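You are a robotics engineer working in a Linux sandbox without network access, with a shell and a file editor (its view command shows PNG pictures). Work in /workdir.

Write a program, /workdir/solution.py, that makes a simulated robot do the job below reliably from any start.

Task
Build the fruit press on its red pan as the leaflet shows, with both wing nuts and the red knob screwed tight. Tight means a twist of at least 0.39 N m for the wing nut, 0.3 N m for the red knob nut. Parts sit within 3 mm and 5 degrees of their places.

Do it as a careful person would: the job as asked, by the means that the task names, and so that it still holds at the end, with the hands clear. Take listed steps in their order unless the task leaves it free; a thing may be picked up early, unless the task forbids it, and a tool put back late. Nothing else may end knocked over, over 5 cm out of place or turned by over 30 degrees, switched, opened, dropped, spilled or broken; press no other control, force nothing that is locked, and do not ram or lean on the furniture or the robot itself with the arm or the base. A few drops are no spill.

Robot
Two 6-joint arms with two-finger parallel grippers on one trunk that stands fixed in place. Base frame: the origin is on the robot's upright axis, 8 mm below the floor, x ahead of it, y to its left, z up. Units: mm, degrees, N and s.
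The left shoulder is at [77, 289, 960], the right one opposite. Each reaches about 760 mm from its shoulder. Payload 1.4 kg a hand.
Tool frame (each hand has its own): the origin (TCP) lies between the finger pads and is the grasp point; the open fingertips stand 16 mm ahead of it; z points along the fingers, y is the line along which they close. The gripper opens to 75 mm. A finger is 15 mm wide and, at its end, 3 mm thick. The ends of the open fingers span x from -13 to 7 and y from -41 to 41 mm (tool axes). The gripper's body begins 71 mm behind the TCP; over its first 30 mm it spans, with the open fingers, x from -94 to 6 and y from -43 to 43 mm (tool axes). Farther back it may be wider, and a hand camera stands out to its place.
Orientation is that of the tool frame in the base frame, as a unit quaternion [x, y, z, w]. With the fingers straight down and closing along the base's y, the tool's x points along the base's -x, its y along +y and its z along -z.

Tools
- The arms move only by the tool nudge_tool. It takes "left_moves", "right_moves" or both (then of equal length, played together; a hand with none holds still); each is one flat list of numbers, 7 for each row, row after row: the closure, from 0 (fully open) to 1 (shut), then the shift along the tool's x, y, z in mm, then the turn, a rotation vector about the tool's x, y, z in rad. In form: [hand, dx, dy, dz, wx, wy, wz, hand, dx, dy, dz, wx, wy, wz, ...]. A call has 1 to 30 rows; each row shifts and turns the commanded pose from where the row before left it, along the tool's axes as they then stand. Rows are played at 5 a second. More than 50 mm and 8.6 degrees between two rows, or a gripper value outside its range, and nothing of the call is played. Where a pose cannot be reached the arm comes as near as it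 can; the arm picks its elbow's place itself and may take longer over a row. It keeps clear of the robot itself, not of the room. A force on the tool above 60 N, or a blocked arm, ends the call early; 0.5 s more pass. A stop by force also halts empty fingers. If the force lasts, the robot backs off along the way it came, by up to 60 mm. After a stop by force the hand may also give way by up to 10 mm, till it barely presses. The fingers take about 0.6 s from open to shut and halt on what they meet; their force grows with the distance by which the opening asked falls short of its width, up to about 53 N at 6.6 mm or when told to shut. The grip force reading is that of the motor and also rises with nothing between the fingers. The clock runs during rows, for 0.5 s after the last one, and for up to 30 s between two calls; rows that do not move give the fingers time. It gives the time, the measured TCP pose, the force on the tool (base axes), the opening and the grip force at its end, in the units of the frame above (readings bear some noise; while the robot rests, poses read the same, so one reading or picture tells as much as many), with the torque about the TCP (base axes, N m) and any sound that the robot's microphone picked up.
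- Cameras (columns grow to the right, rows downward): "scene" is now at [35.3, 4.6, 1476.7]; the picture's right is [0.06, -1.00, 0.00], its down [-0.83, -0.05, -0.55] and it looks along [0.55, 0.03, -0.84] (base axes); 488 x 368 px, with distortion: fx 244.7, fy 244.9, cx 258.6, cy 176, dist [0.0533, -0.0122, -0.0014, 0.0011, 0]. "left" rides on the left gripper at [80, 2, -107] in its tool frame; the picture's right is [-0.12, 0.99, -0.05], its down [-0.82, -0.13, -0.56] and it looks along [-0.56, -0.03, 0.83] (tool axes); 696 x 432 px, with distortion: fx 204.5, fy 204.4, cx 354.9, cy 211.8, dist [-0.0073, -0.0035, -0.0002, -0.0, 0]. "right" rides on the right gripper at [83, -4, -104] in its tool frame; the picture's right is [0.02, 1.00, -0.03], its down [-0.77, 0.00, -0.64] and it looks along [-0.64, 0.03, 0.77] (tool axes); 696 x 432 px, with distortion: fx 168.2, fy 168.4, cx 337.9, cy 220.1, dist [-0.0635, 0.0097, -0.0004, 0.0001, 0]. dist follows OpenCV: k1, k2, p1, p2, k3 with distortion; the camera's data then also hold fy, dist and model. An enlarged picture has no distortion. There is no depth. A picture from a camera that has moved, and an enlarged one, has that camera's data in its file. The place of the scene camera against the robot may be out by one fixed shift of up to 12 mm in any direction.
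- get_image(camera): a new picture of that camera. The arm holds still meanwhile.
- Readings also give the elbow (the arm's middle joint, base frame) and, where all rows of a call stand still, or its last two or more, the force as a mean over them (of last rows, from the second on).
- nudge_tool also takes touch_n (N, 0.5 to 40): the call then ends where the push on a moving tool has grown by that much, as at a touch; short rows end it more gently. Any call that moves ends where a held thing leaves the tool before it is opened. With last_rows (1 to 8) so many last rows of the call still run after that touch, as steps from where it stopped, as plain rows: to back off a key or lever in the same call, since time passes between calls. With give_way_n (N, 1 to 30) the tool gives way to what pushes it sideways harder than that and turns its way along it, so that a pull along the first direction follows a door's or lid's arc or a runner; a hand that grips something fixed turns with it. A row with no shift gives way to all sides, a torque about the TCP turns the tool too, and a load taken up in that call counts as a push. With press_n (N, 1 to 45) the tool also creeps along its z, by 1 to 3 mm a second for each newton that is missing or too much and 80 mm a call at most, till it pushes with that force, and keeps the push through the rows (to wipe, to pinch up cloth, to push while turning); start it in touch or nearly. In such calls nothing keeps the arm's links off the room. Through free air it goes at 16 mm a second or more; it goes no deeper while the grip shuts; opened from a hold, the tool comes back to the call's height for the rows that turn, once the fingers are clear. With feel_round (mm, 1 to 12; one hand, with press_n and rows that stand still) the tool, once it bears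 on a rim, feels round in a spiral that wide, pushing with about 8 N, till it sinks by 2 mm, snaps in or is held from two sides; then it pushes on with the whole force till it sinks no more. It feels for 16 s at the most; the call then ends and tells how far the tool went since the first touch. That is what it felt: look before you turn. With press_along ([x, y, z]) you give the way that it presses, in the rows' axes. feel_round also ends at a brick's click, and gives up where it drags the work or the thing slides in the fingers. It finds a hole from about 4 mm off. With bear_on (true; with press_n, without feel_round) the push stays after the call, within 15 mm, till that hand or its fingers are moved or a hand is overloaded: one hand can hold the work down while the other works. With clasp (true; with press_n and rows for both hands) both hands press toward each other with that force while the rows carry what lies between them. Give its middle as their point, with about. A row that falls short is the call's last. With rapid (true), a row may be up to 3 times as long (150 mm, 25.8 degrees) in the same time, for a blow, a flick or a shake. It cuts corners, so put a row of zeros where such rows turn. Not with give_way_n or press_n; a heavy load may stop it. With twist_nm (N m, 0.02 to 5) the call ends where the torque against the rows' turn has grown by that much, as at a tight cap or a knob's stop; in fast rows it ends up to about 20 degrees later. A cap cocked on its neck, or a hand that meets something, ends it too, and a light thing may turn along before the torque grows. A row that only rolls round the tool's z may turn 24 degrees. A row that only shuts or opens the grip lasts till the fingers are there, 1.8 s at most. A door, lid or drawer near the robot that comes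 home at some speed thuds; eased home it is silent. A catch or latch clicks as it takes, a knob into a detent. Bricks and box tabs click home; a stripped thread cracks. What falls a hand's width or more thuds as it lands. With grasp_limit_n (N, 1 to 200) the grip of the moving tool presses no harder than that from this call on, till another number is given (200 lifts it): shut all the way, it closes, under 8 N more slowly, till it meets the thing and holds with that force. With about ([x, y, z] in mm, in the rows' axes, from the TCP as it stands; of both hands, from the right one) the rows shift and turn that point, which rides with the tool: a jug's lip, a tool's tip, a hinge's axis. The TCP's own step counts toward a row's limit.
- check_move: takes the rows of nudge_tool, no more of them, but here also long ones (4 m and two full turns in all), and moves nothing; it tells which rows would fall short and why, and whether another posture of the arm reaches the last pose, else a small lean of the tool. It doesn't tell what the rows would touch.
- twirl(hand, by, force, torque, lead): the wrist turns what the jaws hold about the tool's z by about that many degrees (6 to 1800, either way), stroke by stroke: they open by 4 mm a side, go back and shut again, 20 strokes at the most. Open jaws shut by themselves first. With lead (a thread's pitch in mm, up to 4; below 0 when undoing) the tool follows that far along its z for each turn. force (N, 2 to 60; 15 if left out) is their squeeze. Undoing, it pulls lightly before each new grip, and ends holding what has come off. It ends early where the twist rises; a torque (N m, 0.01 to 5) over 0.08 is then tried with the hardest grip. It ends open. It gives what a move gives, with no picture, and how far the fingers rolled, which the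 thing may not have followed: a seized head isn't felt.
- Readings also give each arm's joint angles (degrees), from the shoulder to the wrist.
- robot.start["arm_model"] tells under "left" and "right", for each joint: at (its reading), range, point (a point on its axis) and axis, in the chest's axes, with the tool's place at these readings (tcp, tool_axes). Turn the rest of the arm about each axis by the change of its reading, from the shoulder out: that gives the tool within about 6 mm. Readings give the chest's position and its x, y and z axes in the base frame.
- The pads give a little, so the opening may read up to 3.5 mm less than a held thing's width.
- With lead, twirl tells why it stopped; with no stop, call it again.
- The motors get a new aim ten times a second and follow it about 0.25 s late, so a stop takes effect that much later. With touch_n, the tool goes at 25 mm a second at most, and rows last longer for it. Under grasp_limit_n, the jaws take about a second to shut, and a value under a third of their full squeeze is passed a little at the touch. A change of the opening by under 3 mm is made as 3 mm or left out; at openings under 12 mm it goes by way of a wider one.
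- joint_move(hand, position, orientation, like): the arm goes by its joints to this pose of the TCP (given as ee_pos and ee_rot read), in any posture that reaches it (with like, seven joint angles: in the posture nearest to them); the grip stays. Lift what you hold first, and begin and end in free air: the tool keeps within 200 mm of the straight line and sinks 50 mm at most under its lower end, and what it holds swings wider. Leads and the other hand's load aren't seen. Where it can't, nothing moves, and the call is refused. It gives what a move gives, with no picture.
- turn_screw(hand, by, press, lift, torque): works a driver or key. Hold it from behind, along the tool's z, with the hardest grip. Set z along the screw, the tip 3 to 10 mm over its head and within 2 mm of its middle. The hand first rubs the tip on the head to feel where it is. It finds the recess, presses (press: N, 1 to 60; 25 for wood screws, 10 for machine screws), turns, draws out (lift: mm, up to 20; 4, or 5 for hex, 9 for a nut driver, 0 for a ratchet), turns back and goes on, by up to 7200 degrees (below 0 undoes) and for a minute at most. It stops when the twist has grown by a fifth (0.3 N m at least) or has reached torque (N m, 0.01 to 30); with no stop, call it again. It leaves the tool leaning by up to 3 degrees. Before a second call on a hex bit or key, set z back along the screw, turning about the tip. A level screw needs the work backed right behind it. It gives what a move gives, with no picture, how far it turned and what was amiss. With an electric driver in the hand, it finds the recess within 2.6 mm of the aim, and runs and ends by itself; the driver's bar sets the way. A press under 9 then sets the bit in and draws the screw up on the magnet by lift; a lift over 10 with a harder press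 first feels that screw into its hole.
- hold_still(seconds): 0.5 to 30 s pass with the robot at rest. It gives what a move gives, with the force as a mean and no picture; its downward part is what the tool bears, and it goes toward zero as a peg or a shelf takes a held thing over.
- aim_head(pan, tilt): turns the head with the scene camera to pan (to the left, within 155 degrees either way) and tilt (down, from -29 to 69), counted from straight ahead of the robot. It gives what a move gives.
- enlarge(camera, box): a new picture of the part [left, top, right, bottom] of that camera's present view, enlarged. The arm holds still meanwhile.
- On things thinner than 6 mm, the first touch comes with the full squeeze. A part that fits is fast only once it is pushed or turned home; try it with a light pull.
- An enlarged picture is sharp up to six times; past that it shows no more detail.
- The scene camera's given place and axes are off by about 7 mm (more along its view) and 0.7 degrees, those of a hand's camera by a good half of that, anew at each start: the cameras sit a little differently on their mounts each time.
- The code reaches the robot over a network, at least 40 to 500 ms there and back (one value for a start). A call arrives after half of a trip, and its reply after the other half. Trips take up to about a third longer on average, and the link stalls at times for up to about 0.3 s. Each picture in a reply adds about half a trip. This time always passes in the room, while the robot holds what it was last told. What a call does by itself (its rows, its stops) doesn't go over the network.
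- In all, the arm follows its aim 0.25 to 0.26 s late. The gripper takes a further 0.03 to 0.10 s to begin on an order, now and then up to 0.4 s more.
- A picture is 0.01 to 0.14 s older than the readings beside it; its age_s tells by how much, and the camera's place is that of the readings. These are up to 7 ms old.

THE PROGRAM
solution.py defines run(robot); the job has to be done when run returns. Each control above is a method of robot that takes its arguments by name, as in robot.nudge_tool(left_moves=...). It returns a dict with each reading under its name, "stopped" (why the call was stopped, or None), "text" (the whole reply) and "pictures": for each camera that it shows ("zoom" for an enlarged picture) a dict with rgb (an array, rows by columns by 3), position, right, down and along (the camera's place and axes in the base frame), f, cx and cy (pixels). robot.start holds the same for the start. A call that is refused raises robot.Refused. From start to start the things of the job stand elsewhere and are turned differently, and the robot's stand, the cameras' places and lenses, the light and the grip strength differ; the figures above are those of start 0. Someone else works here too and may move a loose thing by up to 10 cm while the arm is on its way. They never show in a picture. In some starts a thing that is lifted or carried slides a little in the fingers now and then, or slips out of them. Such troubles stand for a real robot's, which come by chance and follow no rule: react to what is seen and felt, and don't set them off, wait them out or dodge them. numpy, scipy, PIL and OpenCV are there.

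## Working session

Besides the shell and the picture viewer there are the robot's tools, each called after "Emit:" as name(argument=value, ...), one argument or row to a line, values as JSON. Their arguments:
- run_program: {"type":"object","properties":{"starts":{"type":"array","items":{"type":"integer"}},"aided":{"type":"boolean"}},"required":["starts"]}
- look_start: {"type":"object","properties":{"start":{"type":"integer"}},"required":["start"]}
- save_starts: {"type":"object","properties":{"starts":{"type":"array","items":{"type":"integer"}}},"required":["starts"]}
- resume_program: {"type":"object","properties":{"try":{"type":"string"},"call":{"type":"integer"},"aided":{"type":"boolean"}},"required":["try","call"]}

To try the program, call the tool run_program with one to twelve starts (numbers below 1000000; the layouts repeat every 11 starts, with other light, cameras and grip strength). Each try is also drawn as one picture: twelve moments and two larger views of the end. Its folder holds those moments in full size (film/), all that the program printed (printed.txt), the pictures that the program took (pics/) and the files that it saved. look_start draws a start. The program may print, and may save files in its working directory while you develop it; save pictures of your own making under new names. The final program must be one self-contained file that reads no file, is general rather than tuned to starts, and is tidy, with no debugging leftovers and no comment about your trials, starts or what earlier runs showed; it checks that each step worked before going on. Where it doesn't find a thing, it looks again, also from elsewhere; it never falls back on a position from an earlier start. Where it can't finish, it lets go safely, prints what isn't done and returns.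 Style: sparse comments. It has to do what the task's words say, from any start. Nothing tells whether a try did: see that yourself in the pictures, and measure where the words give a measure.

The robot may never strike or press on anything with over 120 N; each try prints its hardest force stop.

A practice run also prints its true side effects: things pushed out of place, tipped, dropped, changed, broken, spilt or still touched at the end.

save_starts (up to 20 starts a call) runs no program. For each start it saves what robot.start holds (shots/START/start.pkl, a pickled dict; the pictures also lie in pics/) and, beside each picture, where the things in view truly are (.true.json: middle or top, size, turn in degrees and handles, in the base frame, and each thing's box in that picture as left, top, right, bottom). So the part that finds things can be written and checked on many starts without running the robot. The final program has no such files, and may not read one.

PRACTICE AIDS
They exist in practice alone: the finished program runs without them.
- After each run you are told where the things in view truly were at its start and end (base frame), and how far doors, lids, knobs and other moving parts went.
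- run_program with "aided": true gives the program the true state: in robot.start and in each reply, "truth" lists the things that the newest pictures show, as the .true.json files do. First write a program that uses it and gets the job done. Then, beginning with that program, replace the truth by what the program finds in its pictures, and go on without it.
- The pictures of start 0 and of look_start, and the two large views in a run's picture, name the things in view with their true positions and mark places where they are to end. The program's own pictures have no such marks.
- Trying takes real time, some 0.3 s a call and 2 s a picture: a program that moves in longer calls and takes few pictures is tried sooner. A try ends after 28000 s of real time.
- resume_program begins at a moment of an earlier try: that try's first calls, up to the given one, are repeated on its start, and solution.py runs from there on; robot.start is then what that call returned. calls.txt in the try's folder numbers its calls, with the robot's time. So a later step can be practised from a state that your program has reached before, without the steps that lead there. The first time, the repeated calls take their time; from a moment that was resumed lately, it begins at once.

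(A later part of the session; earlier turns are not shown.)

```bash
cd /workdir && cat src/plan.py
```

```text
CELL, CORNER, CELLS = 1.5, np.array([-90.0, -750.0]), np.array([720, 1000])
MARGINS = [1.5, 3, 4.5, 7.5, 12, 18, 30, 42]
CRAMP = np.array([12, 5, 2.2, 0.7, 0])
PAD = np.array([-0.75, 0, 9.1])
LEDGE, DETOUR, GAPE, RIM_GAPE, ELBOW_ROOM = 16.0, 4.0, 16.0, 22.0, 35.0
WALL = np.array([-110, 610, 0])
TILTS, NOTCH = np.radians(np.arange(-30, 91, 7.5)), np.radians(5)


class Relief:
    """The heights of everything on the table and of the wall beyond its left end, widened by each of the margins."""

    def __init__(self, world, but=None, bare=None, more=()):
        heights, ledges = (np.full(CELLS, world.table + z, np.float32) for z in (TRAY, LEDGE))
        if bare is not None:
            corners = apply(bare, but.shape.corners)
            middle, radius = cv2.minEnclosingCircle(self.cells(corners)[:, ::-1].astype(np.float32))
            for ground in heights, ledges:
                cv2.circle(ground, np.int32(middle), int(radius + 22 / CELL), corners[:, 2].min(), -1)
        for point in world.clutter[np.argsort(world.clutter[:, 2])]:
            cv2.circle(heights, self.cells(point)[::-1], int(14 / CELL), point[2] + 4, -1)
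        for shape, place in [(PLINTH, world.plinth), *world.blocks(but), *more]:
            for solid in shape.solids:
                self.stamp(heights, solid, place)
        x, y = self.cells(world.pan.home[:3, 3] + WALL)
        heights[x:, y:], self.maps = 2000, []
        for step in np.diff([0, *MARGINS]) / CELL:
            disc = norm(np.moveaxis(np.mgrid[-step:step + 1, -step:step + 1], 0, -1)) < step + 0.3
            heights = cv2.dilate(heights, disc.astype(np.uint8))
            self.maps.append(heights.ravel())
            heights = np.maximum(heights, ledges)

    @staticmethod
    def cells(points):
        return np.clip(((points[..., :2] - CORNER) / CELL + 0.5).astype(np.int32), 0, CELLS - 1)

    def stamp(self, heights, solid, place):
        cells = self.cells(apply(place, solid.corners))
        window = tuple(slice(a, b + 1) for a, b in zip(cells.min(axis=0), cells.max(axis=0)))
        planes = solid.planes @ inv(place)
        rise = np.where(np.abs(planes[:, 2]) < 1e-4, 1e-4, planes[:, 2])
        z = (0.4 - (np.moveaxis(np.mgrid[window], 0, -1) * CELL + CORNER) @ planes[:, :2].T - planes[:, 3]) / rise
        top, bottom = z[..., rise > 0].min(axis=-1), z[..., rise < 0].max(axis=-1)
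        heights[window] = np.maximum(heights[window], np.where(top > bottom, top - 0.4, 0))

    def excess(self, points, levels):
        """For each level of margin, how far each set of points must rise to be clear."""
        cells = self.cells(points) @ [CELLS[1], 1]
        return np.array([(self.maps[level][cells] - points[..., 2]).max(axis=-1) for level in levels])

    def lift(self, arm, tools, points, levels):
        """The same for tool poses, with points that ride on the tool, and with the arm."""
        placed = points @ np.swapaxes(tools[:, :3, :3], 1, 2) + tools[:, None, :3, 3]
        return np.maximum(self.excess(placed, levels) + 1.5, self.excess(arm.links(tools), [-1]) + 44)


def hand_points(arm, opening):
    return np.vstack([arm.palm.skin] + [apply(at, shape.skin) for shape, at in jaws(np.eye(4), opening)])


def ajar(width):
    return max(width + 6, 12.5)


class Grasp(NamedTuple):
    """The tool in the part's frame once the jaws have shut, and before that, as they may turn the part."""
    tool: np.ndarray
    width: float
    approach: np.ndarray
    opening: float
    cost: float


class Hold(NamedTuple):
    """Where to pinch a part: the height of the fingertips, the width there, and the hand's azimuth in degrees."""
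    low: float
    width: float
    cost: float = 0.0
    azimuth: float = 0.0
    at: tuple = (0, 0)
    twist: float = 0.0


def band_holds(radius, width, depths):
    return [Hold(low, width, cost + abs(along) / 10, flat + side, turned([radius, along, 0], np.radians(flat))[:2])
            for flat in (45, 90, 135) for side in (-90, 90) for along in (-9, 0, 9) for low, cost in depths]


def stave_holds(low, cost):
    return ([Hold(low, 11, cost + abs(x) / 8, at=(x, 0)) for x in (-7, 0, 7)] +
            [Hold(low, 11, cost + 1 + abs(twist) / 7, twist=twist) for twist in (-36, -24, -12, 12, 24, 36)] +
            [Hold(low, 31.6, cost + 0.5, 90)])


HOLDS = {
    "ring": band_holds(52.2, 17.6, [(4, 0)]),
    "hoop": band_holds(60.55, 2.7, [(6, 0), (8, 0.7)]),
    "stave": stave_holds(72, 0) + stave_holds(80, 1) + [Hold(84, 11, 3), Hold(84, 31.6, 3, 90), Hold(68, 31.6, 4, 90, (0, -5.5))],
    "long sleeve": [Hold(40, 17.5), Hold(47, 17.5, 0.7), Hold(32, 17.5, 4, at=(-2.5, 0))],
    "short sleeve": [Hold(21, 17.5), Hold(28, 17.5, 0.7), Hold(21, 17.5, 4, at=(-2.5, 0))],
    "plate": [Hold(100, 20.4), Hold(106, 20.4, 1), Hold(80, 20.4, 4)],
    "beam": [Hold(70, 11), Hold(70, 11, 0, 90), Hold(5, 31.4, 1)],
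    "nut": [Hold(3, 18.8, abs(skew) / 9, skew) for skew in (-17, 0, 17)] +
           [Hold(10, 42, 3 + abs(skew) / 9, 90 + skew) for skew in (-15, 0, 15)],
    "handle": [Hold(2.6, 8.2, 0, azimuth, (24, 0)) for azimuth in (0, 180)],
    "knob": [Hold(5, 29.5)],
}
TURNING_HOLDS = {"nut": [Hold(4, 18.8), Hold(10, 42)], "knob": [Hold(6, 29.5)]}


def grasp_at(hold, tilt, size):
    axes = leaning(np.radians(hold.azimuth), tilt)
    pad = np.r_[hold.at, hold.low] * size + UP * 6.4 * (np.cos(tilt) + abs(np.sin(tilt)))
    tool, width = pose(pad - axes @ PAD, axes), hold.width * size
    return Grasp(tool, width, upright([0, 0, 0], np.radians(hold.twist)) @ tool,
                 max(width + 11, 16) + 0.5 * abs(hold.twist), hold.cost + 1.5 * tilt ** 2)


def grasps(holds, shape, size):
    """The grasps in which only the pads meet the part."""
    for hold, tilt in itertools.product(holds, TILTS):
        grasp = grasp_at(hold, tilt, size)
        shut, wide = [min(shape.distance(apply(at, finger.skin)).min() for finger, at in jaws(tool, width))
                      for tool, width in ((grasp.tool, grasp.width), (grasp.approach, grasp.opening))]
        if shut > -0.8 and wide > 0.5:
            yield grasp._replace(cost=grasp.cost + 4 * max(0, -shut) + 0.7 * max(0, 3.5 - wide))


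def twins(kind, shape):
    """The turns that leave a part looking the same."""
    count = SYMMETRY.get(kind, 24)
    spins = upright([0, 0, 0], np.arange(count) * 2 * np.pi / count)
    if kind in REVERSIBLE:
        return np.vstack([spins, spins @ pose(UP * shape.corners[:, 2].max(), rot_x(np.pi))])
    return spins


def rate(arm, relief, tools, opening, rise, drop=0.0):
    """What it costs to come straight down by rise to each tool pose, and how far above it to let go."""
    cost, short = np.full(len(tools), np.inf), np.zeros(len(tools))
    margin = np.minimum(arm.margin(tools), arm.margin(raised(tools, rise)) + 3)
    usable = np.flatnonzero((margin > 3) & (tools[:, 2, 2] < 0.1))
    points = hand_points(arm, opening)
    for some in np.array_split(usable, len(usable) // 100 + 1):
        lift = relief.lift(arm, tools[some], points, range(len(CRAMP))).clip(0)
        price = np.where(lift > drop, np.inf, CRAMP[:, None] + 3 * lift / (drop + 3))
        cost[some] = price.min(axis=0) + (18 - margin[some]).clip(0) ** 2 / 45
        short[some] = lift[price.argmin(axis=0), np.arange(len(some))]
    return cost, short


class Reach(NamedTuple):
    """For each of a list of grasps, the best way for an arm to hold a part at one place."""
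    cost: np.ndarray
    part: np.ndarray
    short: np.ndarray


def reach(arm, relief, places, tools, openings, rise, drop=0.0):
    tools, openings = np.array(tools), np.array(openings)
    best = Reach(np.zeros(len(tools)), np.zeros(tools.shape), np.zeros(len(tools)))
    for opening in np.unique(openings):
        some = np.flatnonzero(openings == opening)
        rated = rate(arm, relief, (places @ tools[some, None]).reshape(-1, 4, 4), opening, rise, drop)
        cost, short = np.reshape(rated, (2, len(some), -1))
        pick = np.arange(len(some)), cost.argmin(axis=1)
        best.cost[some], best.part[some], best.short[some] = cost[pick], places[pick[1]], short[pick]
    return best


class Move(NamedTuple):
    cost: float
    arm: Arm
    thing: Thing
    grasp: Grasp
    source: np.ndarray
    target: np.ndarray
    short: float


class Planner:
    """Chooses arm, grasp and part for one kind of part."""

    def __init__(self, rig, world, kind):
        self.arms, self.world = list(rig.arms.values()), world
        self.grasps = list(grasps(HOLDS[kind], world.shapes[kind], world.size))
        self.twins = twins(kind, world.shapes[kind])

    def picks(self, relief, place):
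        """Jaws that turn a part between the rails of a tray would turn the tray too."""
        picks = {arm: reach(arm, relief, place @ self.twins, [g.approach for g in self.grasps],
                            [g.opening for g in self.grasps], 35) for arm in self.arms}
        racked = any(norm(gap(place, thing.home)[:3]) < 10 for thing in self.world.of("stave")
                     if thing.home[2, 3] > self.world.table + TRAY / 2)
        for pick in picks.values() if racked else ():
            pick.cost[:] += [20 * norm(gap(g.approach, g.tool)[3:]) for g in self.grasps]
        return picks

    def puts(self, relief, place, entry=20.0, drop=0.0):
        return {arm: reach(arm, relief, place @ self.twins, [g.tool for g in self.grasps],
                           [ajar(g.width) for g in self.grasps], entry + 15, drop) for arm in self.arms}

    def join(self, thing, picks, puts):
        total = np.array([picks[arm].cost + puts[arm].cost + [g.cost for g in self.grasps] for arm in self.arms])
        which, k = np.unravel_index(total.argmin(), total.shape)
        arm = self.arms[which]
        return Move(total.min() + self.world.doubt(thing.kind, thing.pose), arm, thing, self.grasps[k],
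                    picks[arm].part[k], puts[arm].part[k], puts[arm].short[k])

    def shun(self, grasp):
        """Makes a grasp that has failed, and those like it, dearer."""
        self.grasps = [g._replace(cost=g.cost + 2 * (norm(gap(g.approach, grasp.approach)[3:]) < 0.15)) for g in self.grasps]

    def next_move(self, things, seat):
        """The best move towards the seat, and whether it ends there or at a stop where the grasp is changed."""
        puts = self.puts(Relief(self.world), self.world.pan.pose @ seat.place, seat.entry, seat.drop)
        picks = {thing: self.picks(Relief(self.world, thing, thing.pose), thing.pose) for thing in things}
        best = min((self.join(thing, picks[thing], puts) for thing in things), key=lambda move: move.cost)
        cost, direct = best.cost, True
        if cost > DETOUR + 3:
            thing = min(things, key=lambda t: min((r.cost + [g.cost for g in self.grasps]).min() for r in picks[t].values()))
            for relief, place in stops(self.world, thing):
                first = self.join(thing, picks[thing], self.puts(relief, place))
                total = first.cost + DETOUR
                if total < cost and (total := total + self.join(thing, self.picks(relief, place), puts).cost) < cost:
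                    best, cost, direct = first, total, False
        if not np.isfinite(cost):
            raise Trouble(f"no arm can bring a {seat.kind} to its place")
        return best, direct

    def order(self, group):
        """The seats in an order that leaves room for the fingers: the reverse of taking the easiest out first."""
        world, order = self.world, []
        standing = {Thing(seat.kind, world.shapes[seat.kind], world.pan.pose @ seat.place): seat for seat in group}

        def effort(thing):
            relief = Relief(world, more=[(other.shape, other.pose) for other in standing if other is not thing])
            puts = self.puts(relief, thing.pose, standing[thing].entry, standing[thing].drop)
            return min((r.cost + [g.cost for g in self.grasps]).min() for r in puts.values())

        while standing:
            order.insert(0, standing.pop(min(standing, key=effort)))
        return order


class Sweep(NamedTuple):
    """How an arm turns a nut: the tilt of its fingers, and the azimuths between which they swing."""
    cost: float
    arm: Arm
    tilt: float
    low: float
    high: float


def turning_costs(arm, world, thing):
    """Tool poses on a nut, by tilt and azimuth, and what each costs."""
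    holds, relief = TURNING_HOLDS[thing.kind], Relief(world, thing)
    round_about = upright((world.pan.pose @ thing.seat.place)[:3, 3], np.arange(72) * NOTCH)
    tools = np.vstack([round_about @ grasp_at(holds[0], tilt, world.size).tool for tilt in TILTS[2:-1]])
    cost = rate(arm, relief, tools, holds[-1].width * world.size + GAPE, 30)[0] + 1.5 * TILTS[2:-1].repeat(72) ** 2
    cost[np.isinf(rate(arm, relief, tools, holds[0].width * world.size, 0)[0])] = np.inf
    return tools, cost


def best_sweep(arm, kind, cost):
    sweeps = []
    for count in (18, 36) if kind == "nut" else (10, 14, 18, 24, 30, 36):
        worst = ndimage.maximum_filter1d(cost.reshape(-1, 72), count + 1, mode="wrap")
        tilt, middle = divmod(worst.argmin(), 72)
        sweeps.append(Sweep(worst.min() + 70 / count, arm, TILTS[2 + tilt], *(middle + np.array([-count, count]) / 2) * NOTCH))
    return min(sweeps, key=lambda sweep: sweep.cost)


def rim_grasps(size):
    """Tool poses in the pan's frame that pinch the straight parts of its rim."""
    spots = [upright([0, 0, 0], k * np.pi / 2) @ pose([out * size, along * size, 3.3], rot_y(lean))
             for k, (out, half) in enumerate([(114.3, 33), (76.5, 72)] * 2) for along in (-half, half) for lean in (0, 0.1, 0.2)]
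    return np.vstack([spots @ grasp_at(Hold(0, 0, 0, side), tilt, size).tool
                      for side in (-90, 90) for tilt in np.radians(np.arange(-15, 58, 3))])


def share_out(rig, world, thing):
    """Which arm holds the pan by its rim and how, and how the other turns the nut."""
    options, tools, at = [], world.pan.pose @ rim_grasps(world.size), (world.pan.pose @ thing.seat.place)[:3, 3]
    for holder, turner in itertools.permutations(rig.arms.values()):
        cost = rate(holder, Relief(world), tools, RIM_GAPE, 35)[0] + 15 * np.abs(tools[:, 2, 1])
        cost -= norm((tools @ [0, 0, -100, 1])[:, :2] - at[:2]) / 40
        turning, effort = turning_costs(turner, world, thing)
        usable = np.isfinite(effort)
        while np.isfinite(cost.min()) and usable.any():
            k, total = cost.argmin(), effort.copy()
            balls = holder.balls(tools[k])
            room = np.minimum(turner.room(turning[usable], balls), turner.room(raised(turning[usable], 30), balls))
            total[usable] += np.where(room < ELBOW_ROOM, np.inf, (2 - room / ELBOW_ROOM).clip(0) * 2)
            sweep = best_sweep(turner, thing.kind, total)
            options.append((cost[k] + sweep.cost, holder, inv(world.pan.pose) @ tools[k], sweep))
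            cost[norm((tools - tools[k]) @ [0, 0, -100, 1]) < 15] = np.inf
    if not np.isfinite(min([option[0] for option in options], default=np.inf)):
        raise Trouble(f"the arms can't both hold the pan and turn the {thing.kind}")
    return min(options, key=lambda option: option[0])[1:]


def stops(world, thing):
    """Free places, well apart and near the pan, where a part could be stood; each with the relief to judge it by."""
    radius = norm(thing.shape.corners[:, :2]).max()
    footprint = np.vstack([polygon(r, 0, 16) for r in np.linspace(0, radius, 5)])
    spots = np.vstack([world.flats, world.clearings]) if radius < 30 else world.clearings[:3 if radius < 60 else 2]
    spots = spots[np.argsort(norm(spots - world.pan.at * [0.8, 0.3, 1]))]
    crowded = Relief(world, thing).excess((spots * [1, 1, 0] + UP * (world.table + LEDGE + 1))[:, None] + footprint, [6])[0] > 0
    chosen = []
    for spot in spots[~crowded] if thing.kind != "beam" else ():
        if len(chosen) < 7 and all(norm(spot - other) > 70 for other in chosen):
            chosen.append(spot)
            relief = Relief(world, thing, pose(spot))
            for yaw in turns(thing.kind, 22.5):
                yield relief, upright(spot, yaw)


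def refuge(world, move, grip):
    """Where to leave a held part: at a free place, or else where it was found."""
    thing = move.thing
    for relief, place in itertools.chain(stops(world, thing), [(Relief(world, thing, thing.home), thing.home)]):
        best = reach(move.arm, relief, place @ twins(thing.kind, thing.shape), [grip], [ajar(move.grasp.width)], 35, 3)
        if best.cost[0] < (np.inf if place is thing.home else 3):
            return best.part[0]
    return move.source


def drawn_in(arm, tools):
    """The nearest poses that the arm can reach."""
    q = arm.posture(tools)[0]
    q += np.outer((JOINT_LOW[2] + arm.offset[2] - q[:, 2]).clip(0), [0, -0.5, 1, -0.5, 0, 0])
    return arm.base @ fk(arm.hand, q.clip(JOINT_LOW + arm.offset, JOINT_HIGH + arm.offset))


def route(arm, relief, balls, start, end, points):
    """Rows that go up from one tool pose, over everything, and down to another."""
    for level, aside in (5, 0), (4, 0), (3, 0), (3, 30), (3, -30), (2, 0), (2, 30), (2, -30):
        if rows := arch(arm, relief, balls, start, end, points, level, aside):
            return rows
    raise Trouble("there is no clear way for the arm")


def arch(arm, relief, balls, start, end, points, level, aside):
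    columns, heights = [], np.arange(0, 330, 15)
    for tool in start, end:
        stack = drawn_in(arm, pose(np.outer(np.interp(heights, [30, 90], [0, aside]), [0, 1, 0])) @ raised(tool, heights))
        tight, free = relief.lift(arm, stack, points, [0, level])
        blocked = (tight > 0) & (norm(stack[:, :2, 3] - tool[:2, 3]) > 1.5)
        stack = stack[:np.argmax(np.r_[False, blocked[1:], True])]
        columns.append([stack[:k + 1] for k in np.flatnonzero(free[:len(stack)] < -1.5 * level)[::-1][::2]])
    detours = [(a, b, bow) for a, b in itertools.product(*columns) for bow in (0, 0.15, 0.3, 0.5)]
    along = np.linspace(0, 1, 45)[:, None]
    for up, down, bow in sorted(detours, key=lambda d: len(d[0]) + len(d[1]) + 20 * d[2]):
        hump = np.array([0, -bow, bow / 3, 0, 0, 0])
        path = lambda a, b, s: a + s * (b - a) + 4 * s * (1 - s) * hump
        tools = arm.base @ fk(arm.hand, path(arm.posture(up[-1])[0], arm.posture(down[-1])[0], along))
        room = arm.room(np.vstack([up, tools, down]), balls)
        if (relief.lift(arm, tools, points, [level]).max() < -1.5 * level and
                room.min() > min(ELBOW_ROOM, room[0], room[-len(down)]) - 8):
            up, down = [np.array([arm.joints_for(tool) for tool in column]) for column in ([start, *up[1:]], [end, *down[1:]])]
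            return arm.through(up) + arm.rows(functools.partial(path, up[-1], down[-1])) + arm.through(down[::-1])
    return None


def facing(arm, world, spots, azimuths, point):
    """Tool poses at the spots, and how badly the hand's camera sees the point from each."""
    tools = np.vstack([pose(spot, leaning(azimuths, tilt)) for spot in spots for tilt in np.radians([35, 43, 51, 59])])
    seen = unit((inv(tools) @ np.r_[point, 1])[:, :3] - arm.mount[:3, 3])
    cramped = Relief(world).lift(arm, tools, hand_points(arm, 75)[::9], [6])[0] > -10
    return tools, norm(seen - unit([-0.35, 0, 1])) + (10 - arm.margin(tools)).clip(0) + 20 * cramped


def lookout(arm, world, move=None):
    """A tool pose to one side, above everything and out of the way of a move, with a view of the press."""
    spots = [[x, np.clip(world.pan.at[1] - SIDE[arm.hand] * aside, -600, 600), world.table + 310]
             for x in (240, 290, 340) for aside in range(380, 700, 60)]
    tools, cost = facing(arm, world, spots, SIDE[arm.hand] * np.radians(np.arange(10, 90, 8)), world.pan.at + 90 * UP)
    cost += norm(tools[:, :3, 3] - world.pan.at) / 300
    if move:
        ends = move.arm.posture(drawn_in(move.arm, raised(np.array([move.source, move.target]) @ move.grasp.tool, 150)))[0]
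        for tool in [move.source @ move.grasp.tool, *move.arm.base @ fk(move.arm.hand, np.linspace(*ends, 4))]:
            cost += (2 * ELBOW_ROOM - arm.room(tools, move.arm.balls(tool))).clip(0) / 20
    return tools[cost.argmin()]


def vantage(arm, world, point, side):
    """A tool pose above everything, with a closer view of a point from one side."""
    x, y, _ = point - base_of(arm.hand)
    azimuths = np.arctan2(y, x) + side * np.linspace(0.2, 0.9, 6)
    spots = [np.maximum(point - turned([back, 0, -290], azimuths[3]), [200, -600, 0]) for back in range(0, 400, 50)]
    tools, cost = facing(arm, world, spots, azimuths, point)
    return tools[cost.argmin()]


class Seat(NamedTuple):
    """Where a part belongs in the pan's frame, how far above that it enters, and from how high it may be let go."""
    kind: str
    place: np.ndarray
    entry: float
    drop: float


def seats(size):
    def seat(kind, x, z, top, drop, turn=0.0, yaw=0.0):
        return Seat(kind, upright([0, 0, 0], turn) @ upright([x * size, 0, z * size], yaw), (top - z) * size, drop)

    return [[seat("ring", 0, 0, ROD_TOP, 6)],
            [seat("stave", 52.2, 3, 16.3, 6, k * np.pi / 4, np.pi / 2) for k in range(8)],
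            [seat("long sleeve", x, 10.6, ROD_TOP, 45) for x in (-ROD, ROD)],
            [seat("hoop", 0, 71.9, ROD_TOP, 23)],
            [seat("plate", 0, 0, 96, 3)],
            [seat("short sleeve", x, 89, ROD_TOP, 10) for x in (-ROD, ROD)],
            [seat("beam", 0, 132.4, ROD_TOP, 3)],
            [seat("nut", x, 146.4, ROD_TOP, 2) for x in (-ROD, ROD)],
            [seat("handle", 0, 200.7, 224.4, 2)],
            [seat("knob", 0, 213.1, 224.4, 2)]]
```

```bash
cd /workdir && cat src/job.py src/main.py
```

```text
CAMERAS = ("scene", *SIDE)
HOVER, ATTEMPTS = 8.0, 7
THREAD = {"nut": 5.0, "knob": 5.0}


class Eyes:
    """Everything that is found out by looking."""

    def __init__(self, rig, world):
        self.rig, self.world = rig, world
        self.bench = box_around(rig, "scene", self.space([[230, -600], [850, 600]]), 6)

    def space(self, area):
        return np.vstack([oblong(*np.ravel(area, "F"), self.world.table + z) for z in (0, 90)])

    def overview(self):
        return mosaic(self.rig, *self.bench, 950)

    def survey(self):
        rig, world = self.rig, self.world
        world.things.clear()
        shots, scene = tour(rig), self.overview()
        world.clutter = calibrate(rig, shots, scene)
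        for arm, _, _, view in shots:
            tool = view.pose @ inv(arm.mount)
            view.blocks = jaws(tool, arm.width) + [(arm.palm, tool)]
        views = [scene] + [view for _, _, _, view in shots]
        world.find_plinth(views)
        for view in views:
            view.blocks.append((PLINTH, world.plinth))
        world.find_pan(scene, views)
        rig.rebase(world.level(views))
        for kinds in ALIKE[:3]:
            world.find(kinds, views, BENCH, 0.4)
        rig.rebase(world.level(views))
        for least, spare in (0.47, 5), (0.36, 25):
            for kinds in ALIKE:
                world.find(kinds, views, BENCH, least, spare)
        return views

    def blocks(self):
        return [(PLINTH, self.world.plinth)] + [block for arm in self.rig.arms.values() for block in arm.blocks()]

    def look(self, points, names=CAMERAS):
        """Enlarged views of the points from those cameras that face them."""
        rig, views, blocks = self.rig, [], self.blocks()
        for name in names:
            x, y, depth = apply(inv(rig.camera(name)), points.mean(axis=0))
            if name == "scene" or np.all(np.abs([x, y]) * rig.lens[name]["f"] < 0.6 * depth * np.array(rig.lens[name]["size"])):
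                views.append(enlarged(rig, name, *box_around(rig, name, points, 6)))
                views[-1].blocks = blocks
        return views

    def anchor(self, views, far=False):
        """Follows the press if it has moved, and corrects each view so that the press fits it."""
        world = self.world
        press, blocks, place = world.press(), world.blocks(*world.built()), world.pan.pose
        places = place @ upright([0, 0, 0], np.radians(np.arange(-45, 46, 3) if far else [0, -2, 2, -4, 4]))
        starts = [place, *hunches(press, places, views, *((3, 42, 3) if far else (1.5, 10, 2)), blocks)]
        spread = [5, 5, 0.5 if len(views) == len(CAMERAS) else 0.01, 1e-4, 1e-4, 0.05]
        fit = likeliest(press, starts, views, spread, blocks, widths=(3, 2, 1.2, 0.7)[not far:])
        if fit.quality < 0.35 - 0.03 * world.doubt("pan", place):
            world.letdowns.append(("pan", place))
            raise Trouble("the press is not where it was")
        if norm(gap(fit.pose, place) * [1, 1, 1, 0, 0, 90]) > 1.6 and fit.seen > 0.3:
            world.move_press(place := fit.pose)
        for view in () if far else views:
            seen = refine(press, place, [view], [0.8] * 3 + [0.004] * 3, blocks, (2.5, 1.5, 0.8, 0.5), view.pose)
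            view.pose = place @ inv(seen.pose) @ view.pose
        return fit

    def in_hand(self, arm, thing, views, scope):
        """Where a held part is; it can only have slid and turned between the pads."""
        frame, blocks = arm.tool() @ pose(PAD), self.world.blocks(thing)
        step = 2.5 / norm(thing.corners() - frame[:3, 3]).max()
        places = frame @ pose(r=rot_y(np.arange(-5 * scope, 5 * scope + 1) * step)) @ inv(frame) @ thing.pose
        starts = [*raised(thing.pose, [0, -2.5, -5]),
                  *hunches(thing.shape, places, views, 1.2, 4 + 6 * scope, 2 + scope, blocks, frame[:3, ::2].T)]
        return likeliest(thing.shape, starts, views, [3, 1.5, 3, 0.03, 0.06, 0.03], blocks, frame=frame)

    def standing(self, thing, views):
        """Where a part is that should be within a few millimetres of its last place."""
        blocks, places, lean = self.world.blocks(thing), thing.variants(1), 0.03 if tipped(thing.pose) else 0.004
        starts = [thing.pose, *hunches(thing.shape, places, views, 1.2, 5, 2, blocks)]
        return likeliest(thing.shape, starts, views, [2, 2, 0.7, lean, lean, 0.1 if len(places) > 1 else 1e-4], blocks)

    def seated(self, thing, spot, names=CAMERAS):
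        """Where a part is that should have slid down to a spot on the press."""
        place, own = self.world.pan.pose @ spot, inv(self.world.pan.pose) @ thing.pose
        views = self.look(np.vstack([apply(place, thing.shape.corners) - 15 * UP, thing.corners() + 25 * UP]), names)
        self.anchor(views)
        place, own, blocks = self.world.pan.pose @ spot, self.world.pan.pose @ own, self.world.blocks(thing)
        starts = [*raised(place, np.arange(0, 26, 2.5)), own]
        if thing.kind == "nut":
            places = (raised(place, np.arange(-1, 9, 1.5))[:, None] @ upright([0, 0, 0], turns("nut", 6))).reshape(-1, 4, 4)
            starts = [own, *places[np.argsort(-scan(thing.shape, places, views, 1.0, 1).max(axis=(1, 2)))[:6]]]
        return likeliest(thing.shape, starts, views, [0.5, 0.5, 2, 0.02, 0.02, 0.1 if thing.kind == "nut" else 0.02], blocks)


class Job:
    def __init__(self, robot):
        self.rig, self.world = Rig(robot), World()
        self.eyes = Eyes(self.rig, self.world)
        self.move = self.grip = self.spot = self.last = None

    def target(self, height=0.0):
        return raised(self.world.pan.pose @ self.spot, height)

    def tips(self, height):
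        """Where the points of the held part should be that have to find their way in."""
        two = self.move.thing.kind in ("ring", "hoop", "beam")
        return apply(self.target(height), [[-ROD, 0, 0], [ROD, 0, 0]] if two else [[0, 0, 0]])

    def holding(self):
        """Follows the held part, and tells whether the jaws still stand at its width."""
        arm = self.move.arm
        self.move.thing.pose = arm.tool() @ inv(self.grip)
        return -5 < arm.width - self.move.grasp.width < 3.5

    def check(self, stopped=None):
        if self.move and not self.holding():
            raise Trouble(f"the {self.move.thing.kind} is not in the fingers as it should be")
        if stopped:
            raise Trouble(f"the arm was stopped ({stopped})")

    def travel(self, arm, target):
        points, load = hand_points(arm, max(arm.width, 75 * (1 - arm.closure))), None
        if self.move and self.move.arm is arm:
            load = self.move.thing
            points = np.vstack([points, apply(inv(self.grip), load.shape.skin)])
        balls = arm.other.balls(arm.other.tool())
        rows = route(arm, Relief(self.world, load), balls, arm.true_pose(arm.wish), target, points)
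        arm.goal = target
        self.check(arm.run(rows))

    def withdraw(self, arm, move=None):
        if norm(gap(target := lookout(arm, self.world, move), arm.tool())[:3]) > 30:
            self.travel(arm, target)
            arm.open_to(75)

    def stand_by(self):
        across = max(self.rig.arms.values(), key=lambda arm: SIDE[arm.hand] * arm.tool()[1, 3])
        with contextlib.suppress(Trouble):
            self.withdraw(across)
        self.withdraw(across.other)
        self.withdraw(across)

    def descend(self, arm, target, height):
        """Brings the open fingers straight down to a pose."""
        arm.settle(raised(target, height), 1.5)
        arm.trim()
        self.check(arm.glide(raised(target, 3), 10))
        arm.trim()
        self.check(arm.glide(target, 2))
        if norm(arm.miss()) > 6:
            raise Trouble("the fingers have met something")

    def pick(self, move):
        arm, thing, grasp = move.arm, move.thing, move.grasp
        self.withdraw(arm.other, move)
        self.last, thing.pose = move, move.source
        height = thing.corners()[:, 2].max() - apply(thing.pose @ grasp.approach, PAD)[2] + 20
        arm.open_to(grasp.opening)
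        self.travel(arm, raised(thing.pose, height) @ grasp.approach)
        fit = self.eyes.standing(thing, self.eyes.look(thing.around(10), (arm.hand, "scene")))
        if fit.quality < 0.39 - 0.04 * self.world.doubt(thing.kind, thing.pose):
            raise Trouble(f"the {thing.kind} is no longer where it was")
        thing.pose = fit.pose
        self.descend(arm, thing.pose @ grasp.approach, height)
        arm.open_to(0, 2)
        slip = arm.miss() @ arm.goal[:3, :3] * [1, 0, 1]
        self.move, self.grip, self.spot = move, grasp.tool @ pose(-slip), inv(self.world.pan.pose) @ move.target
        if not self.holding():
            self.move = None
            arm.open_to(grasp.opening, 1)
            raise Trouble(f"the fingers have missed the {thing.kind}")

    def sight(self, anchored=True):
        """Measures how the part sits in the hand, and tells whether it has slid there."""
        arm, thing = self.move.arm, self.move.thing
        self.check()
        for scope, least in (1, 0.38), (3, 0.25):
            views = self.eyes.look(np.vstack([thing.corners() + scope * shift for shift in [*polygon(12, -25, 4), 5 * UP]]))
            if anchored:
                self.eyes.anchor(views)
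            fit = self.eyes.in_hand(arm, thing, views, scope)
            if merit(fit) > least:
                change = gap(pose(-PAD) @ inv(self.grip) @ inv(fit.pose) @ arm.tool() @ pose(PAD), np.eye(4))
                thing.pose, self.grip = fit.pose, inv(fit.pose) @ arm.tool()
                return norm(change * [1, 0, 1, 0, 55, 0]) > 5
        raise Trouble(f"the {thing.kind} can't be seen in the fingers")

    def sink(self, height, speed, within):
        """Lowers the part to a height above its target, shaking it if it hangs; tells whether it got there."""
        arm, tips = self.move.arm, self.tips(height)
        self.check(arm.glide(self.target(height) @ self.grip, speed))
        if -arm.miss(tips)[:, 2].min() > within:
            self.check(arm.shake(tips.mean(axis=0), 4))
        return -arm.miss(tips)[:, 2].min() < within

    def aim(self, height, within=0.8):
        """Holds the part over its target."""
        self.move.arm.settle(self.target(height) @ self.grip, within, self.tips(height))

    def let_go(self):
        arm, thing, width = self.move.arm, self.move.thing, self.move.grasp.width
        self.move = None
        arm.open_to(ajar(max(width, arm.width)), 1)
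        depth = thing.corners()[:, 2].max() - apply(arm.tool(), PAD)[2]
        self.check(arm.glide(drawn_in(arm, raised(arm.goal, [depth + 22]))[0], 10))

    def put_down(self):
        """Stands the part on the table."""
        thing = self.move.thing
        self.travel(self.move.arm, self.target(25) @ self.grip)
        with contextlib.suppress(Trouble):
            self.sight(False)
        self.aim(12, 2)
        self.sink(-2.5, 4, 15)
        self.let_go()
        thing.pose = self.target()

    def insert(self, seat):
        """Feeds the held part into its seat, trying again a little to one side if it lands on an edge."""
        move, short = self.move, self.move.short
        self.travel(move.arm, self.target(seat.entry + HOVER + 6) @ self.grip)
        for probe in np.vstack([np.zeros((2, 3)), polygon(2, 0, 6)[[0, 3, 1, 4, 2, 5]]]):
            if self.sight():
                (cost,), (short,) = rate(move.arm, Relief(self.world, move.thing), self.target([0]) @ self.grip,
                                         move.grasp.width + 3, seat.entry + HOVER, seat.drop + 4)
                if np.isinf(cost):
                    raise Trouble(f"the {seat.kind} has slid too far in the fingers")
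                self.aim(seat.entry + HOVER, 2)
                self.sight()
            self.grip = pose(probe) @ self.grip
            self.aim(seat.entry + HOVER)
            height = max(seat.entry - 10, short, THREAD.get(seat.kind, 0))
            if self.sink(height, 4, 5):
                break
            self.sink(seat.entry + HOVER, 8, 15)
        else:
            raise Trouble(f"the {seat.kind} doesn't go in")
        end = THREAD.get(seat.kind, short if short > 0.5 else -1.5)
        for height in np.linspace(height, end, int((height - end) / 40) + 2)[1:]:
            if not self.sink(height, 10, 6):
                self.sight()
                if not self.sink(height, 10, 6):
                    move.arm.relax()
                    break
        self.let_go()

    def fill(self, planner, seat):
        """Brings a part to the seat, by way of a stop if the grasp has to be changed."""
        world = self.world
        loose = [thing for thing in world.of(seat.kind) if not thing.seat]
        if not loose:
            raise Trouble(f"no {seat.kind} is to be found")
        while True:
            move, direct = planner.next_move(loose, seat)
            try:
                self.pick(move)
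                if direct:
                    self.insert(seat)
                    break
                self.put_down()
            except Trouble:
                planner.shun(move.grasp)
                raise
        thing, fit = move.thing, self.eyes.seated(move.thing, self.spot)
        thing.pose, doubt = fit.pose, world.doubt(seat.kind, fit.pose)
        if merit(fit) < 0.3 - 0.05 * doubt or world.proud(thing, seat) > 1.5 * THREAD.get(seat.kind, 0) + 2.7 + doubt:
            raise Trouble(f"the {seat.kind} doesn't sit in its place")
        thing.seat, self.last = seat, None

    def free_hands(self):
        """Stands whatever is held on the table and brings both hands clear."""
        if self.move and (self.holding() or self.move.arm.width > 3):
            self.move = self.move._replace(grasp=self.move.grasp._replace(width=self.move.arm.width + 1))
            self.spot = inv(self.world.pan.pose) @ refuge(self.world, self.move, self.grip)
            self.put_down()
        self.move = None
        for arm in self.rig.arms.values():
            if arm.closure == 1 and arm.width > 1:
                arm.relax()
                arm.open_to(arm.width + 10, 1)
        self.stand_by()

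    def seek(self, spots, views):
        """Looks for missing parts around the spots and then all over the table, from afar and from closer by."""
        world, arms = self.world, self.rig.arms
        for spot, side in itertools.product([*spots, *itertools.product((690, 330), (-430, -10, 410))], (0, -1, 1)):
            if not any(map(world.missing, COUNTS)):
                break
            area = (np.array(spot[:2]) + [[-210], [210]]).clip(*BENCH)
            arm = arms["left" if spot[1] > 0 else "right"]
            if side:
                self.withdraw(arm.other)
                self.travel(arm, vantage(arm, world, np.r_[area.mean(axis=0), world.table], side))
            views = views + self.eyes.look(self.eyes.space(area), [arm.hand] if side else SIDE)
            for kinds in ALIKE:
                world.find(kinds, views, area, 0.42, 10, bool(world.backdrop))
        for lying, kinds in itertools.product((bool(world.backdrop), True), ALIKE):
            world.find(kinds, views, BENCH, 0.3, 20, lying)

    def survey(self):
        """Calibrates the arms and finds all parts."""
        views = self.eyes.survey()
        self.seek([], views)
        for kind in COUNTS:
            if not self.world.of(kind):
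                raise Trouble(f"no {kind} is to be found")
        self.world.tidy()
        self.world.find_flats(views[0])
        self.world.remember(views[0])

    def recover(self):
        """Frees the hands, and finds the press and every loose part anew."""
        world, eyes, suspect = self.world, self.eyes, self.last and self.last.thing
        if self.last:
            world.letdowns.append((suspect.kind, self.last.source))
        self.free_hands()
        views = [eyes.overview(), *eyes.look((suspect or world.pan).around(60), SIDE)]
        views[0].blocks, views[0].fresh = eyes.blocks(), world.changes(views[0])
        eyes.anchor(views, far=True)
        lost = []
        for thing in world.loose():
            fit = eyes.standing(thing, views)
            if thing is suspect and fit.quality > 0.55 and fit.seen > 0.15:
                thing.pose = fit.pose
            elif thing is suspect or (fit.quality < 0.4 and fit.seen > 0.5):
                lost.append((thing, fit))
        for thing, _ in lost:
            world.things.remove(thing)
        self.last = None
        self.seek([thing.at for thing, _ in lost], views)
        world.things += [thing for thing, fit in lost if world.missing(thing.kind) and merit(fit) > 0.2]

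    def persist(self, step):
        """Tries a step again, after a new look at everything, until it works."""
        for attempt in range(ATTEMPTS):
            try:
                if attempt and self.world.backdrop:
                    self.recover()
                return step()
            except Trouble:
                if attempt == ATTEMPTS - 1:
                    raise


def finish(job, planner, seat):
    """Fills a seat, and screws its part tight if it is a nut."""
    if all(thing.seat is not seat for thing in job.world.things):
        job.fill(planner, seat)
    if seat.kind in TIGHT:
        Screwing(job, next(thing for thing in job.world.things if thing.seat is seat)).run()


def run(robot):
    job, undone = Job(robot), [seat.kind for group in seats(1) for seat in group]
    try:
        job.persist(job.survey)
        for group in seats(job.world.size):
            planner = Planner(job.rig, job.world, group[0].kind)
            for seat in planner.order(group):
                job.persist(lambda: finish(job, planner, seat))
                undone.pop(0)
    except Trouble as trouble:
        print(f"The press is not finished, as {trouble}. Not done: {', '.join(undone)}.")
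    if job.world.things:
        with contextlib.suppress(Trouble):
            job.persist(job.free_hands)
```

```bash
cd /workdir && cat src/head.py src/kin.py src/arm.py
```

```text
"""Builds the fruit press shown on the leaflet."""
import contextlib
import functools
import itertools
from typing import NamedTuple

import cv2
import numpy as np
from scipy import ndimage, sparse
from scipy.spatial import ConvexHull
from scipy.spatial.distance import cdist
from scipy.spatial.transform import Rotation


UP = np.array([0.0, 0.0, 1.0])
SIDE = {"left": -1.0, "right": 1.0}


def norm(v):
    return np.linalg.norm(v, axis=-1)


def unit(v):
    return np.asarray(v, float) / norm(v)[..., None]


def rot(vec):
    return Rotation.from_rotvec(vec).as_matrix()


def rotvec(mat):
    return Rotation.from_matrix(mat).as_rotvec()


def about(axis, angle):
    i, j = (axis + 1) % 3, (axis + 2) % 3
    r = np.zeros(np.shape(angle) + (3, 3))
    r[..., axis, axis] = 1
    r[..., i, i] = r[..., j, j] = np.cos(angle)
    r[..., j, i], r[..., i, j] = np.sin(angle), -np.sin(angle)
    return r


rot_x, rot_y, rot_z = (functools.partial(about, axis) for axis in range(3))


def pose(p=(0, 0, 0), r=np.eye(3)):
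    t = np.zeros(np.broadcast_shapes(np.shape(p)[:-1], r.shape[:-2]) + (4, 4))
    t[..., :3, :3], t[..., :3, 3], t[..., 3, 3] = r, p, 1
    return t


inv = np.linalg.inv


def apply(t, points):
    return np.asarray(points, float) @ t[:3, :3].T + t[:3, 3]


def raised(t, height):
    return pose(np.multiply.outer(height, UP)) @ t


def nudged(t, step):
    """t shifted by step[:3] and turned by step[3:] about its own origin, in outer axes."""
    return pose(t[:3, 3] + step[:3], rot(step[3:6]) @ t[:3, :3])


def gap(a, b):
    """The step that takes b to a."""
    return np.r_[a[:3, 3] - b[:3, 3], rotvec(a[:3, :3] @ b[:3, :3].T)]


def wrap(a, period=2 * np.pi):
    return (a + period / 2) % period - period / 2


def yaw_of(place):
    return np.arctan2(place[1, 0] - place[0, 1], place[0, 0] + place[1, 1])


def tipped(place):
    return abs(place[2, 2]) < 0.95


def upright(point, yaw):
    return pose(point, rot_z(yaw))


def leaning(azimuth, tilt):
    """Tool axes with the fingers leaning by tilt towards azimuth and closing level."""
    return rot_z(azimuth) @ rot_y(np.pi - tilt)


UPPER, FORE, WRIST, REACH_Z, REACH_X = 264.0, 252.24, 74.0, 166.28, 44.02
BEND = np.radians(103.76)


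def base_of(hand):
    return np.array([60.0, -300.0 * SIDE[hand], 960.0])


def chain(hand, q):
    """Tool pose, joint points and joint axes; q is in the right arm's convention."""
    q = np.moveaxis(q, -1, 0)
    column = rot_z(q[0])
    out, n, up = np.moveaxis(column, -1, 0)
    wrist = column @ rot_y(q[1] + q[2] + q[3])
    links = [base_of(hand) + 0 * out, 20 * out, UPPER * (column @ rot_y(q[1]))[..., 2],
             FORE * (column @ rot_y(q[1] + q[2] - BEND))[..., 0], WRIST * wrist[..., 2], 0 * out]
    points = np.cumsum(np.stack(links, axis=-2), axis=-2)
    r = wrist @ rot_x(q[4]) @ rot_z(q[5])
    return (pose(points[..., 5, :] + r @ [REACH_X, 0, REACH_Z], r), points,
            np.stack([up, n, n, n, wrist[..., 0], r[..., 2]], axis=-2))


def fk(hand, q):
    return chain(hand, q)[0]


def ik(hand, t):
    """Joint angles (elbow up) and the shoulder-to-wrist span."""
    r = t[..., :3, :3]
    x, y, z = np.moveaxis(t[..., :3, 3] - r @ [REACH_X, 0, REACH_Z] - base_of(hand), -1, 0)
    yaw = np.arctan2(y, x)
    r = rot_z(-yaw) @ r
    dip = np.arctan2(r[..., 0, 2], r[..., 2, 2]) % (2 * np.pi)
    r = rot_y(-dip) @ r
    a, b = np.hypot(x, y) - 20 - WRIST * np.sin(dip), z - WRIST * np.cos(dip)
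    span = np.hypot(a, b)
    fold = np.arccos(np.clip((span ** 2 - UPPER ** 2 - FORE ** 2) / (2 * UPPER * FORE), -1, 1))
    shoulder = np.arctan2(a, b) - np.arctan2(FORE * np.sin(fold), UPPER + FORE * np.cos(fold))
    elbow = BEND - np.pi / 2 + fold
    return np.stack([yaw, shoulder, elbow, wrap(dip - shoulder - elbow), np.arctan2(-r[..., 1, 2], r[..., 2, 2]),
                     np.arctan2(-r[..., 0, 1], r[..., 0, 0])], axis=-1), span


def read_joints(hand, reply):
    a = np.radians(np.delete(reply[hand + "_joint angles"], 2))
    a[4] -= np.pi / 2
    a[[0, 4, 5]] *= SIDE[hand]
    return a


def read_pose(hand, reply):
    return pose(reply[hand + "_ee_pos"], Rotation.from_quat(reply[hand + "_ee_rot"]).as_matrix())


class Trouble(Exception):
    """A step didn't work."""


PLAY = np.radians(0.09)
DRAG = np.radians([0.21, 0.25, 0.13, 0.13, 0.24, 0.25])
STIFFNESS = np.array([75, 75, 75, 10, 10, 10])
CREEP = np.radians(0.05)
RUN_UP = np.radians([0.2, 0, 0, 0, 0.4, 0.4])
JOINT_LOW = np.radians([-140, -60, 28, -85, -80, -115])
JOINT_HIGH = np.radians([140, 110, 165, 85, 80, 115])


def sag(hand, q):
    """How far the links hang beyond the motors' readings."""
    tool, points, axes = chain(hand, q)
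    masses = [(1, 1.5, (points[1] + points[2]) / 2), (2, 1.0, (points[2] + points[3]) / 2),
              (3, 0.45, points[3]), (4, 0.4, points[4]), (5, 1.0, points[4] + 60 * tool[:3, 2])]
    torque = np.zeros(6)
    for last, mass, at in masses:
        lever = at - points[:last + 1]
        torque[:last + 1] += 0.00981 * mass * (axes[:last + 1, 1] * lever[:, 0] - axes[:last + 1, 0] * lever[:, 1])
    angles = torque * [0, 0.035, 0, 0.29, 0.6, 0]
    angles[4] += 0.1 * np.tanh(torque[4] / 0.05)
    return np.radians(angles)


def fused_joints(hand, reply):
    """Joint angles from the rounded joint and pose readings together."""
    q = read_joints(hand, reply)
    tool, points, axes = chain(hand, q)
    jacobian = np.vstack([np.cross(axes, tool[:3, 3] - points).T, axes.T, np.eye(6)])
    weight = 1 / np.r_[[0.12] * 3, [0.0007] * 3, [0.0006] * 6]
    miss = np.r_[gap(read_pose(hand, reply), tool), np.zeros(6)]
    return q + np.linalg.lstsq(jacobian * weight[:, None], miss * weight, rcond=None)[0]


def camera_pose(picture):
    u, _, v = np.linalg.svd(np.column_stack([picture["right"], picture["down"], picture["along"]]))
    return pose(picture["position"], u @ v)


def eased(count):
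    """Fractions of a path that start and end slowly."""
    speed = np.minimum(1, np.minimum(np.arange(1, count + 1), np.arange(count, 0, -1)) / 2.5)
    return np.cumsum(speed) / speed.sum()


class Arm:
    """One arm: what it is told, what it reads, and the calibrated model of where it truly is."""

    def __init__(self, rig, hand):
        self.rig, self.hand = rig, hand
        start = rig.robot.start
        self.q = self.wish = fused_joints(hand, start)
        self.aim = self.goal = fk(hand, self.q)
        self.offset, self.base = np.zeros(6), np.eye(4)
        self.mount = inv(self.aim) @ camera_pose(start["pictures"][hand])
        self.palm = palm_shape(self.mount[:3, 3])
        self.bias, self.way = np.zeros(6), np.zeros(6)
        self.slack, self.closure, self.width = 0.0, 0.0, start[hand + "_width"]
        self.force, self.torque = np.zeros(3), np.zeros(3)

    @property
    def other(self):
        return next(arm for arm in self.rig.arms.values() if arm is not self)

    def true_joints(self, q, slack=0.0):
        return q + self.offset + sag(self.hand, q + self.offset) + [slack, 0, 0, 0, 0, 0]

    def true_pose(self, q, slack=0.0):
        return self.base @ fk(self.hand, self.true_joints(q, slack))

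    def tool(self):
        return self.true_pose(self.q, self.slack)

    def posture(self, tool):
        return ik(self.hand, inv(self.base) @ tool)

    def joints_for(self, tool):
        q = self.posture(tool)[0]
        return q - self.offset - sag(self.hand, q)

    def margin(self, tool):
        """Degrees left to the nearest joint limit or to full stretch; negative when out of reach."""
        q = self.posture(tool)[0] - self.offset
        return np.degrees(np.minimum(q - JOINT_LOW, JOINT_HIGH - q).min(axis=-1))

    def links(self, tool):
        """Points along the middle of the upper arm, the forearm and the wrist."""
        _, points, axes = chain(self.hand, self.posture(tool)[0])
        shoulder, elbow, bend, wrist = np.moveaxis(points[..., 1:5, :], -2, 0)
        ends = [(shoulder, elbow), (elbow, bend), (bend, wrist), (wrist - 60 * axes[..., 4, :], wrist + 60 * axes[..., 4, :])]
        return apply(self.base, np.concatenate([np.linspace(a, b, 8, axis=-2) for a, b in ends], axis=-2)[..., 3:, :])

    def balls(self, tool):
        """Middles and radii of balls that enclose the arm and its hand."""
        hand = np.array([[0, 0, 0, 35], [-20, 0, -30, 45], [-15, 0, -70, 52], [-70, 0, -70, 52], [-44, 0, -120, 40],
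                         [35, 0, -120, 25], [*self.mount[:3, 3] - 12 * UP, 30]])
        links = self.links(tool)
        middles = hand[:, :3] @ np.swapaxes(tool[..., :3, :3], -1, -2) + tool[..., None, :3, 3]
        return np.concatenate([links, middles], axis=-2), np.r_[[65] * links.shape[-2], hand[:, 3]]

    def room(self, tools, balls):
        """For each tool pose, how far the arm would be from the other arm's balls."""
        middles, radii = self.balls(tools)
        apart = (cdist(middles.reshape(-1, 3), balls[0]) - balls[1]).min(axis=1)
        return (apart.reshape(middles.shape[:-1]) - radii).min(axis=-1)

    def blocks(self):
        tool = self.tool()
        return jaws(tool, self.width) + [(self.palm, tool)] + [(LINK, pose(p)) for p in self.links(tool)[::2]]

    def note(self, reply, passed=()):
        q = fused_joints(self.hand, reply)
        last = self.q[0]
        for angle in [a for a in passed if abs(a - q[0]) > 6 * PLAY] + [q[0]]:
            self.slack = float(np.clip(self.slack - (angle - last), -PLAY, PLAY))
            last = angle
        self.q = q
        self.width = reply[self.hand + "_width"]
        self.force = np.array(reply[self.hand + "_ft_force"])
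        self.torque = np.array(reply[self.hand + "_ft_torque"])

    def trim(self):
        """Puts part of the joints' present lag down to their load, so that further rows make up for it."""
        lag = self.wish - self.q - [self.slack, 0, 0, 0, 0, 0]
        self.bias = self.bias + np.clip(lag * np.interp(np.abs(lag), [0.003, 0.015], [0.35, 0.9]), -0.04, 0.04)

    def run(self, joints, rest=1, opening=None, **options):
        """Sets the jaws, then plays motor joint angles, leading each joint by its friction; tells why it stopped, if it did."""
        robot, joints = self.rig.robot, list(joints) + [joints[-1]] * rest
        for first in range(0, len(joints), 29):
            rows, batch, before = [], joints[first:first + 29], (self.aim, self.wish, self.way, self.closure)
            if opening is not None and not first:
                self.closure = float(np.clip(1 - opening / 75, 0, 1))
                rows = [self.closure] + [0] * 6
            for q in batch:
                self.way = np.where(np.abs(q - self.wish) > CREEP, np.sign(q - self.wish), self.way)
                step = inv(self.aim) @ fk(self.hand, q + self.bias + DRAG * self.way)
                shift, turn = step[:3, 3].round(1), rotvec(step[:3, :3]).round(3)
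                rows += [self.closure, *shift, *turn]
                self.aim, self.wish = self.aim @ pose(shift, rot(turn)), q
            try:
                reply = robot.nudge_tool(**{self.hand + "_moves": [float(x) for x in rows]}, **options)
            except robot.Refused as refusal:
                self.aim, self.wish, self.way, self.closure = before
                raise Trouble(f"a move was refused ({refusal})")
            self.rig.note(reply, self, [q[0] for q in batch])
            short = "out of reach" in reply["text"]
            if short or reply["stopped"]:
                self.aim, self.wish, self.goal = fk(self.hand, self.q), self.q, self.tool()
                self.bias, self.way = np.zeros(6), np.zeros(6)
            if short:
                with contextlib.suppress(robot.Refused):
                    self.rig.note(robot.joint_move(hand=self.hand, position=reply[self.hand + "_ee_pos"],
                                                   orientation=reply[self.hand + "_ee_rot"],
                                                   like=reply[self.hand + "_joint angles"]))
                raise Trouble("the arm fell short")
            if "leant on" in reply["text"]:
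                raise Trouble("the arm touched something")
            if reply["stopped"]:
                return reply["stopped"]
        return None

    def rows(self, path, speed=38.0, turn=0.115):
        """Motor joint angles along path(0..1), within so many mm and rad a row."""
        marks = np.linspace(0, 1, 31)
        poses = fk(self.hand, np.array([path(s) for s in marks]))
        steps = np.array([gap(b, a) for a, b in zip(poses, poses[1:])])
        total = np.r_[0, np.cumsum(np.maximum(norm(steps[:, :3]) / speed, norm(steps[:, 3:]) / turn) + 1e-6)]
        count = int(np.ceil(total[-1] + min(1.8, total[-1] * 1.2) + 0.01))
        return [path(s) for s in np.interp(eased(count) * total[-1], total, marks)]

    def line(self, start, end, speed=38.0):
        step = gap(end, start)
        return self.rows(lambda s: self.joints_for(nudged(start, s * step)), speed)

    def through(self, stops):
        marks = np.linspace(0, 1, len(stops))
        return self.rows(lambda s: np.array([np.interp(s, marks, angles) for angles in np.transpose(stops)]))

    def swing(self, q, **options):
        """Straight in joint space to the given motor angles."""
        self.goal = self.true_pose(q)
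        return self.run(self.through([self.wish, q]), **options)

    def glide(self, target, speed=20.0, **options):
        """In a straight line to a true tool pose."""
        start, self.goal = self.true_pose(self.wish), target
        return self.run(self.line(start, target, speed), **options)

    def miss(self, points=None):
        """How far points that ride with the tool still are from these goals."""
        points = self.goal[:3, 3] if points is None else points
        return points - apply(self.tool() @ inv(self.goal), points)

    def settle(self, target, within=0.8, points=None):
        """Brings the tool down to a pose in free air, each joint always from the same side."""
        self.goal, q = target, self.joints_for(target)
        back = self.joints_for(raised(target, 8)) + RUN_UP - q
        for _ in range(4):
            self.trim()
            if self.run(self.through([self.wish, q + back]) + [q + back * s for s in (1, 0.6, 0.3, 0.1, 0)], 0):
                raise Trouble("the hand met something")
            if norm(self.miss(points) * [1, 1, 0.3]).max() < within:
                break

    def lead(self, point, force, torque=(0, 0, 0)):
        """By how much the joints must be told to go on to exert a force at a point, and a torque."""
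        _, points, axes = chain(self.hand, self.true_joints(self.q))
        return ((np.cross(point - apply(self.base, points), force) / 1000 + torque) * axes).sum(axis=1) / STIFFNESS

    def shake(self, point, force):
        """Where the tool is held up above its goal, bears straight down on a point and rocks."""
        resting = self.joints_for(raised(self.goal, -self.miss(point)[2]))
        pushes = [0 * UP, -UP / 3, -2 * UP / 3, *np.tile(polygon(0.22, -1, 6), (2, 1)), -2 * UP / 3, -UP / 3]
        return self.run([resting + self.lead(point, force * push) for push in pushes] + [self.wish])

    def relax(self):
        """Stops pushing against whatever holds the tool."""
        self.glide(self.tool())

    def open_to(self, width, rest=0):
        return self.run([self.wish], rest, width)


class Rig:
    """The robot: both arms and the scene camera."""

    def __init__(self, robot):
        self.robot = robot
        self.arms = {hand: Arm(self, hand) for hand in SIDE}
        self.scene = camera_pose(robot.start["pictures"]["scene"])
        self.lens = {name: {k: v for k, v in picture.items() if k != "rgb"} | {"size": picture["rgb"].shape[1::-1]}
                     for name, picture in robot.start["pictures"].items()}
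        self.reply = robot.start

    def note(self, reply, mover=None, passed=()):
        self.reply = reply
        for arm in self.arms.values():
            arm.note(reply, passed if arm is mover else ())

    def camera(self, name):
        return self.scene if name == "scene" else self.arms[name].tool() @ self.arms[name].mount

    def rebase(self, change):
        self.scene = change @ self.scene
        for arm in self.arms.values():
            arm.base = change @ arm.base
            arm.goal = arm.true_pose(arm.wish)
```

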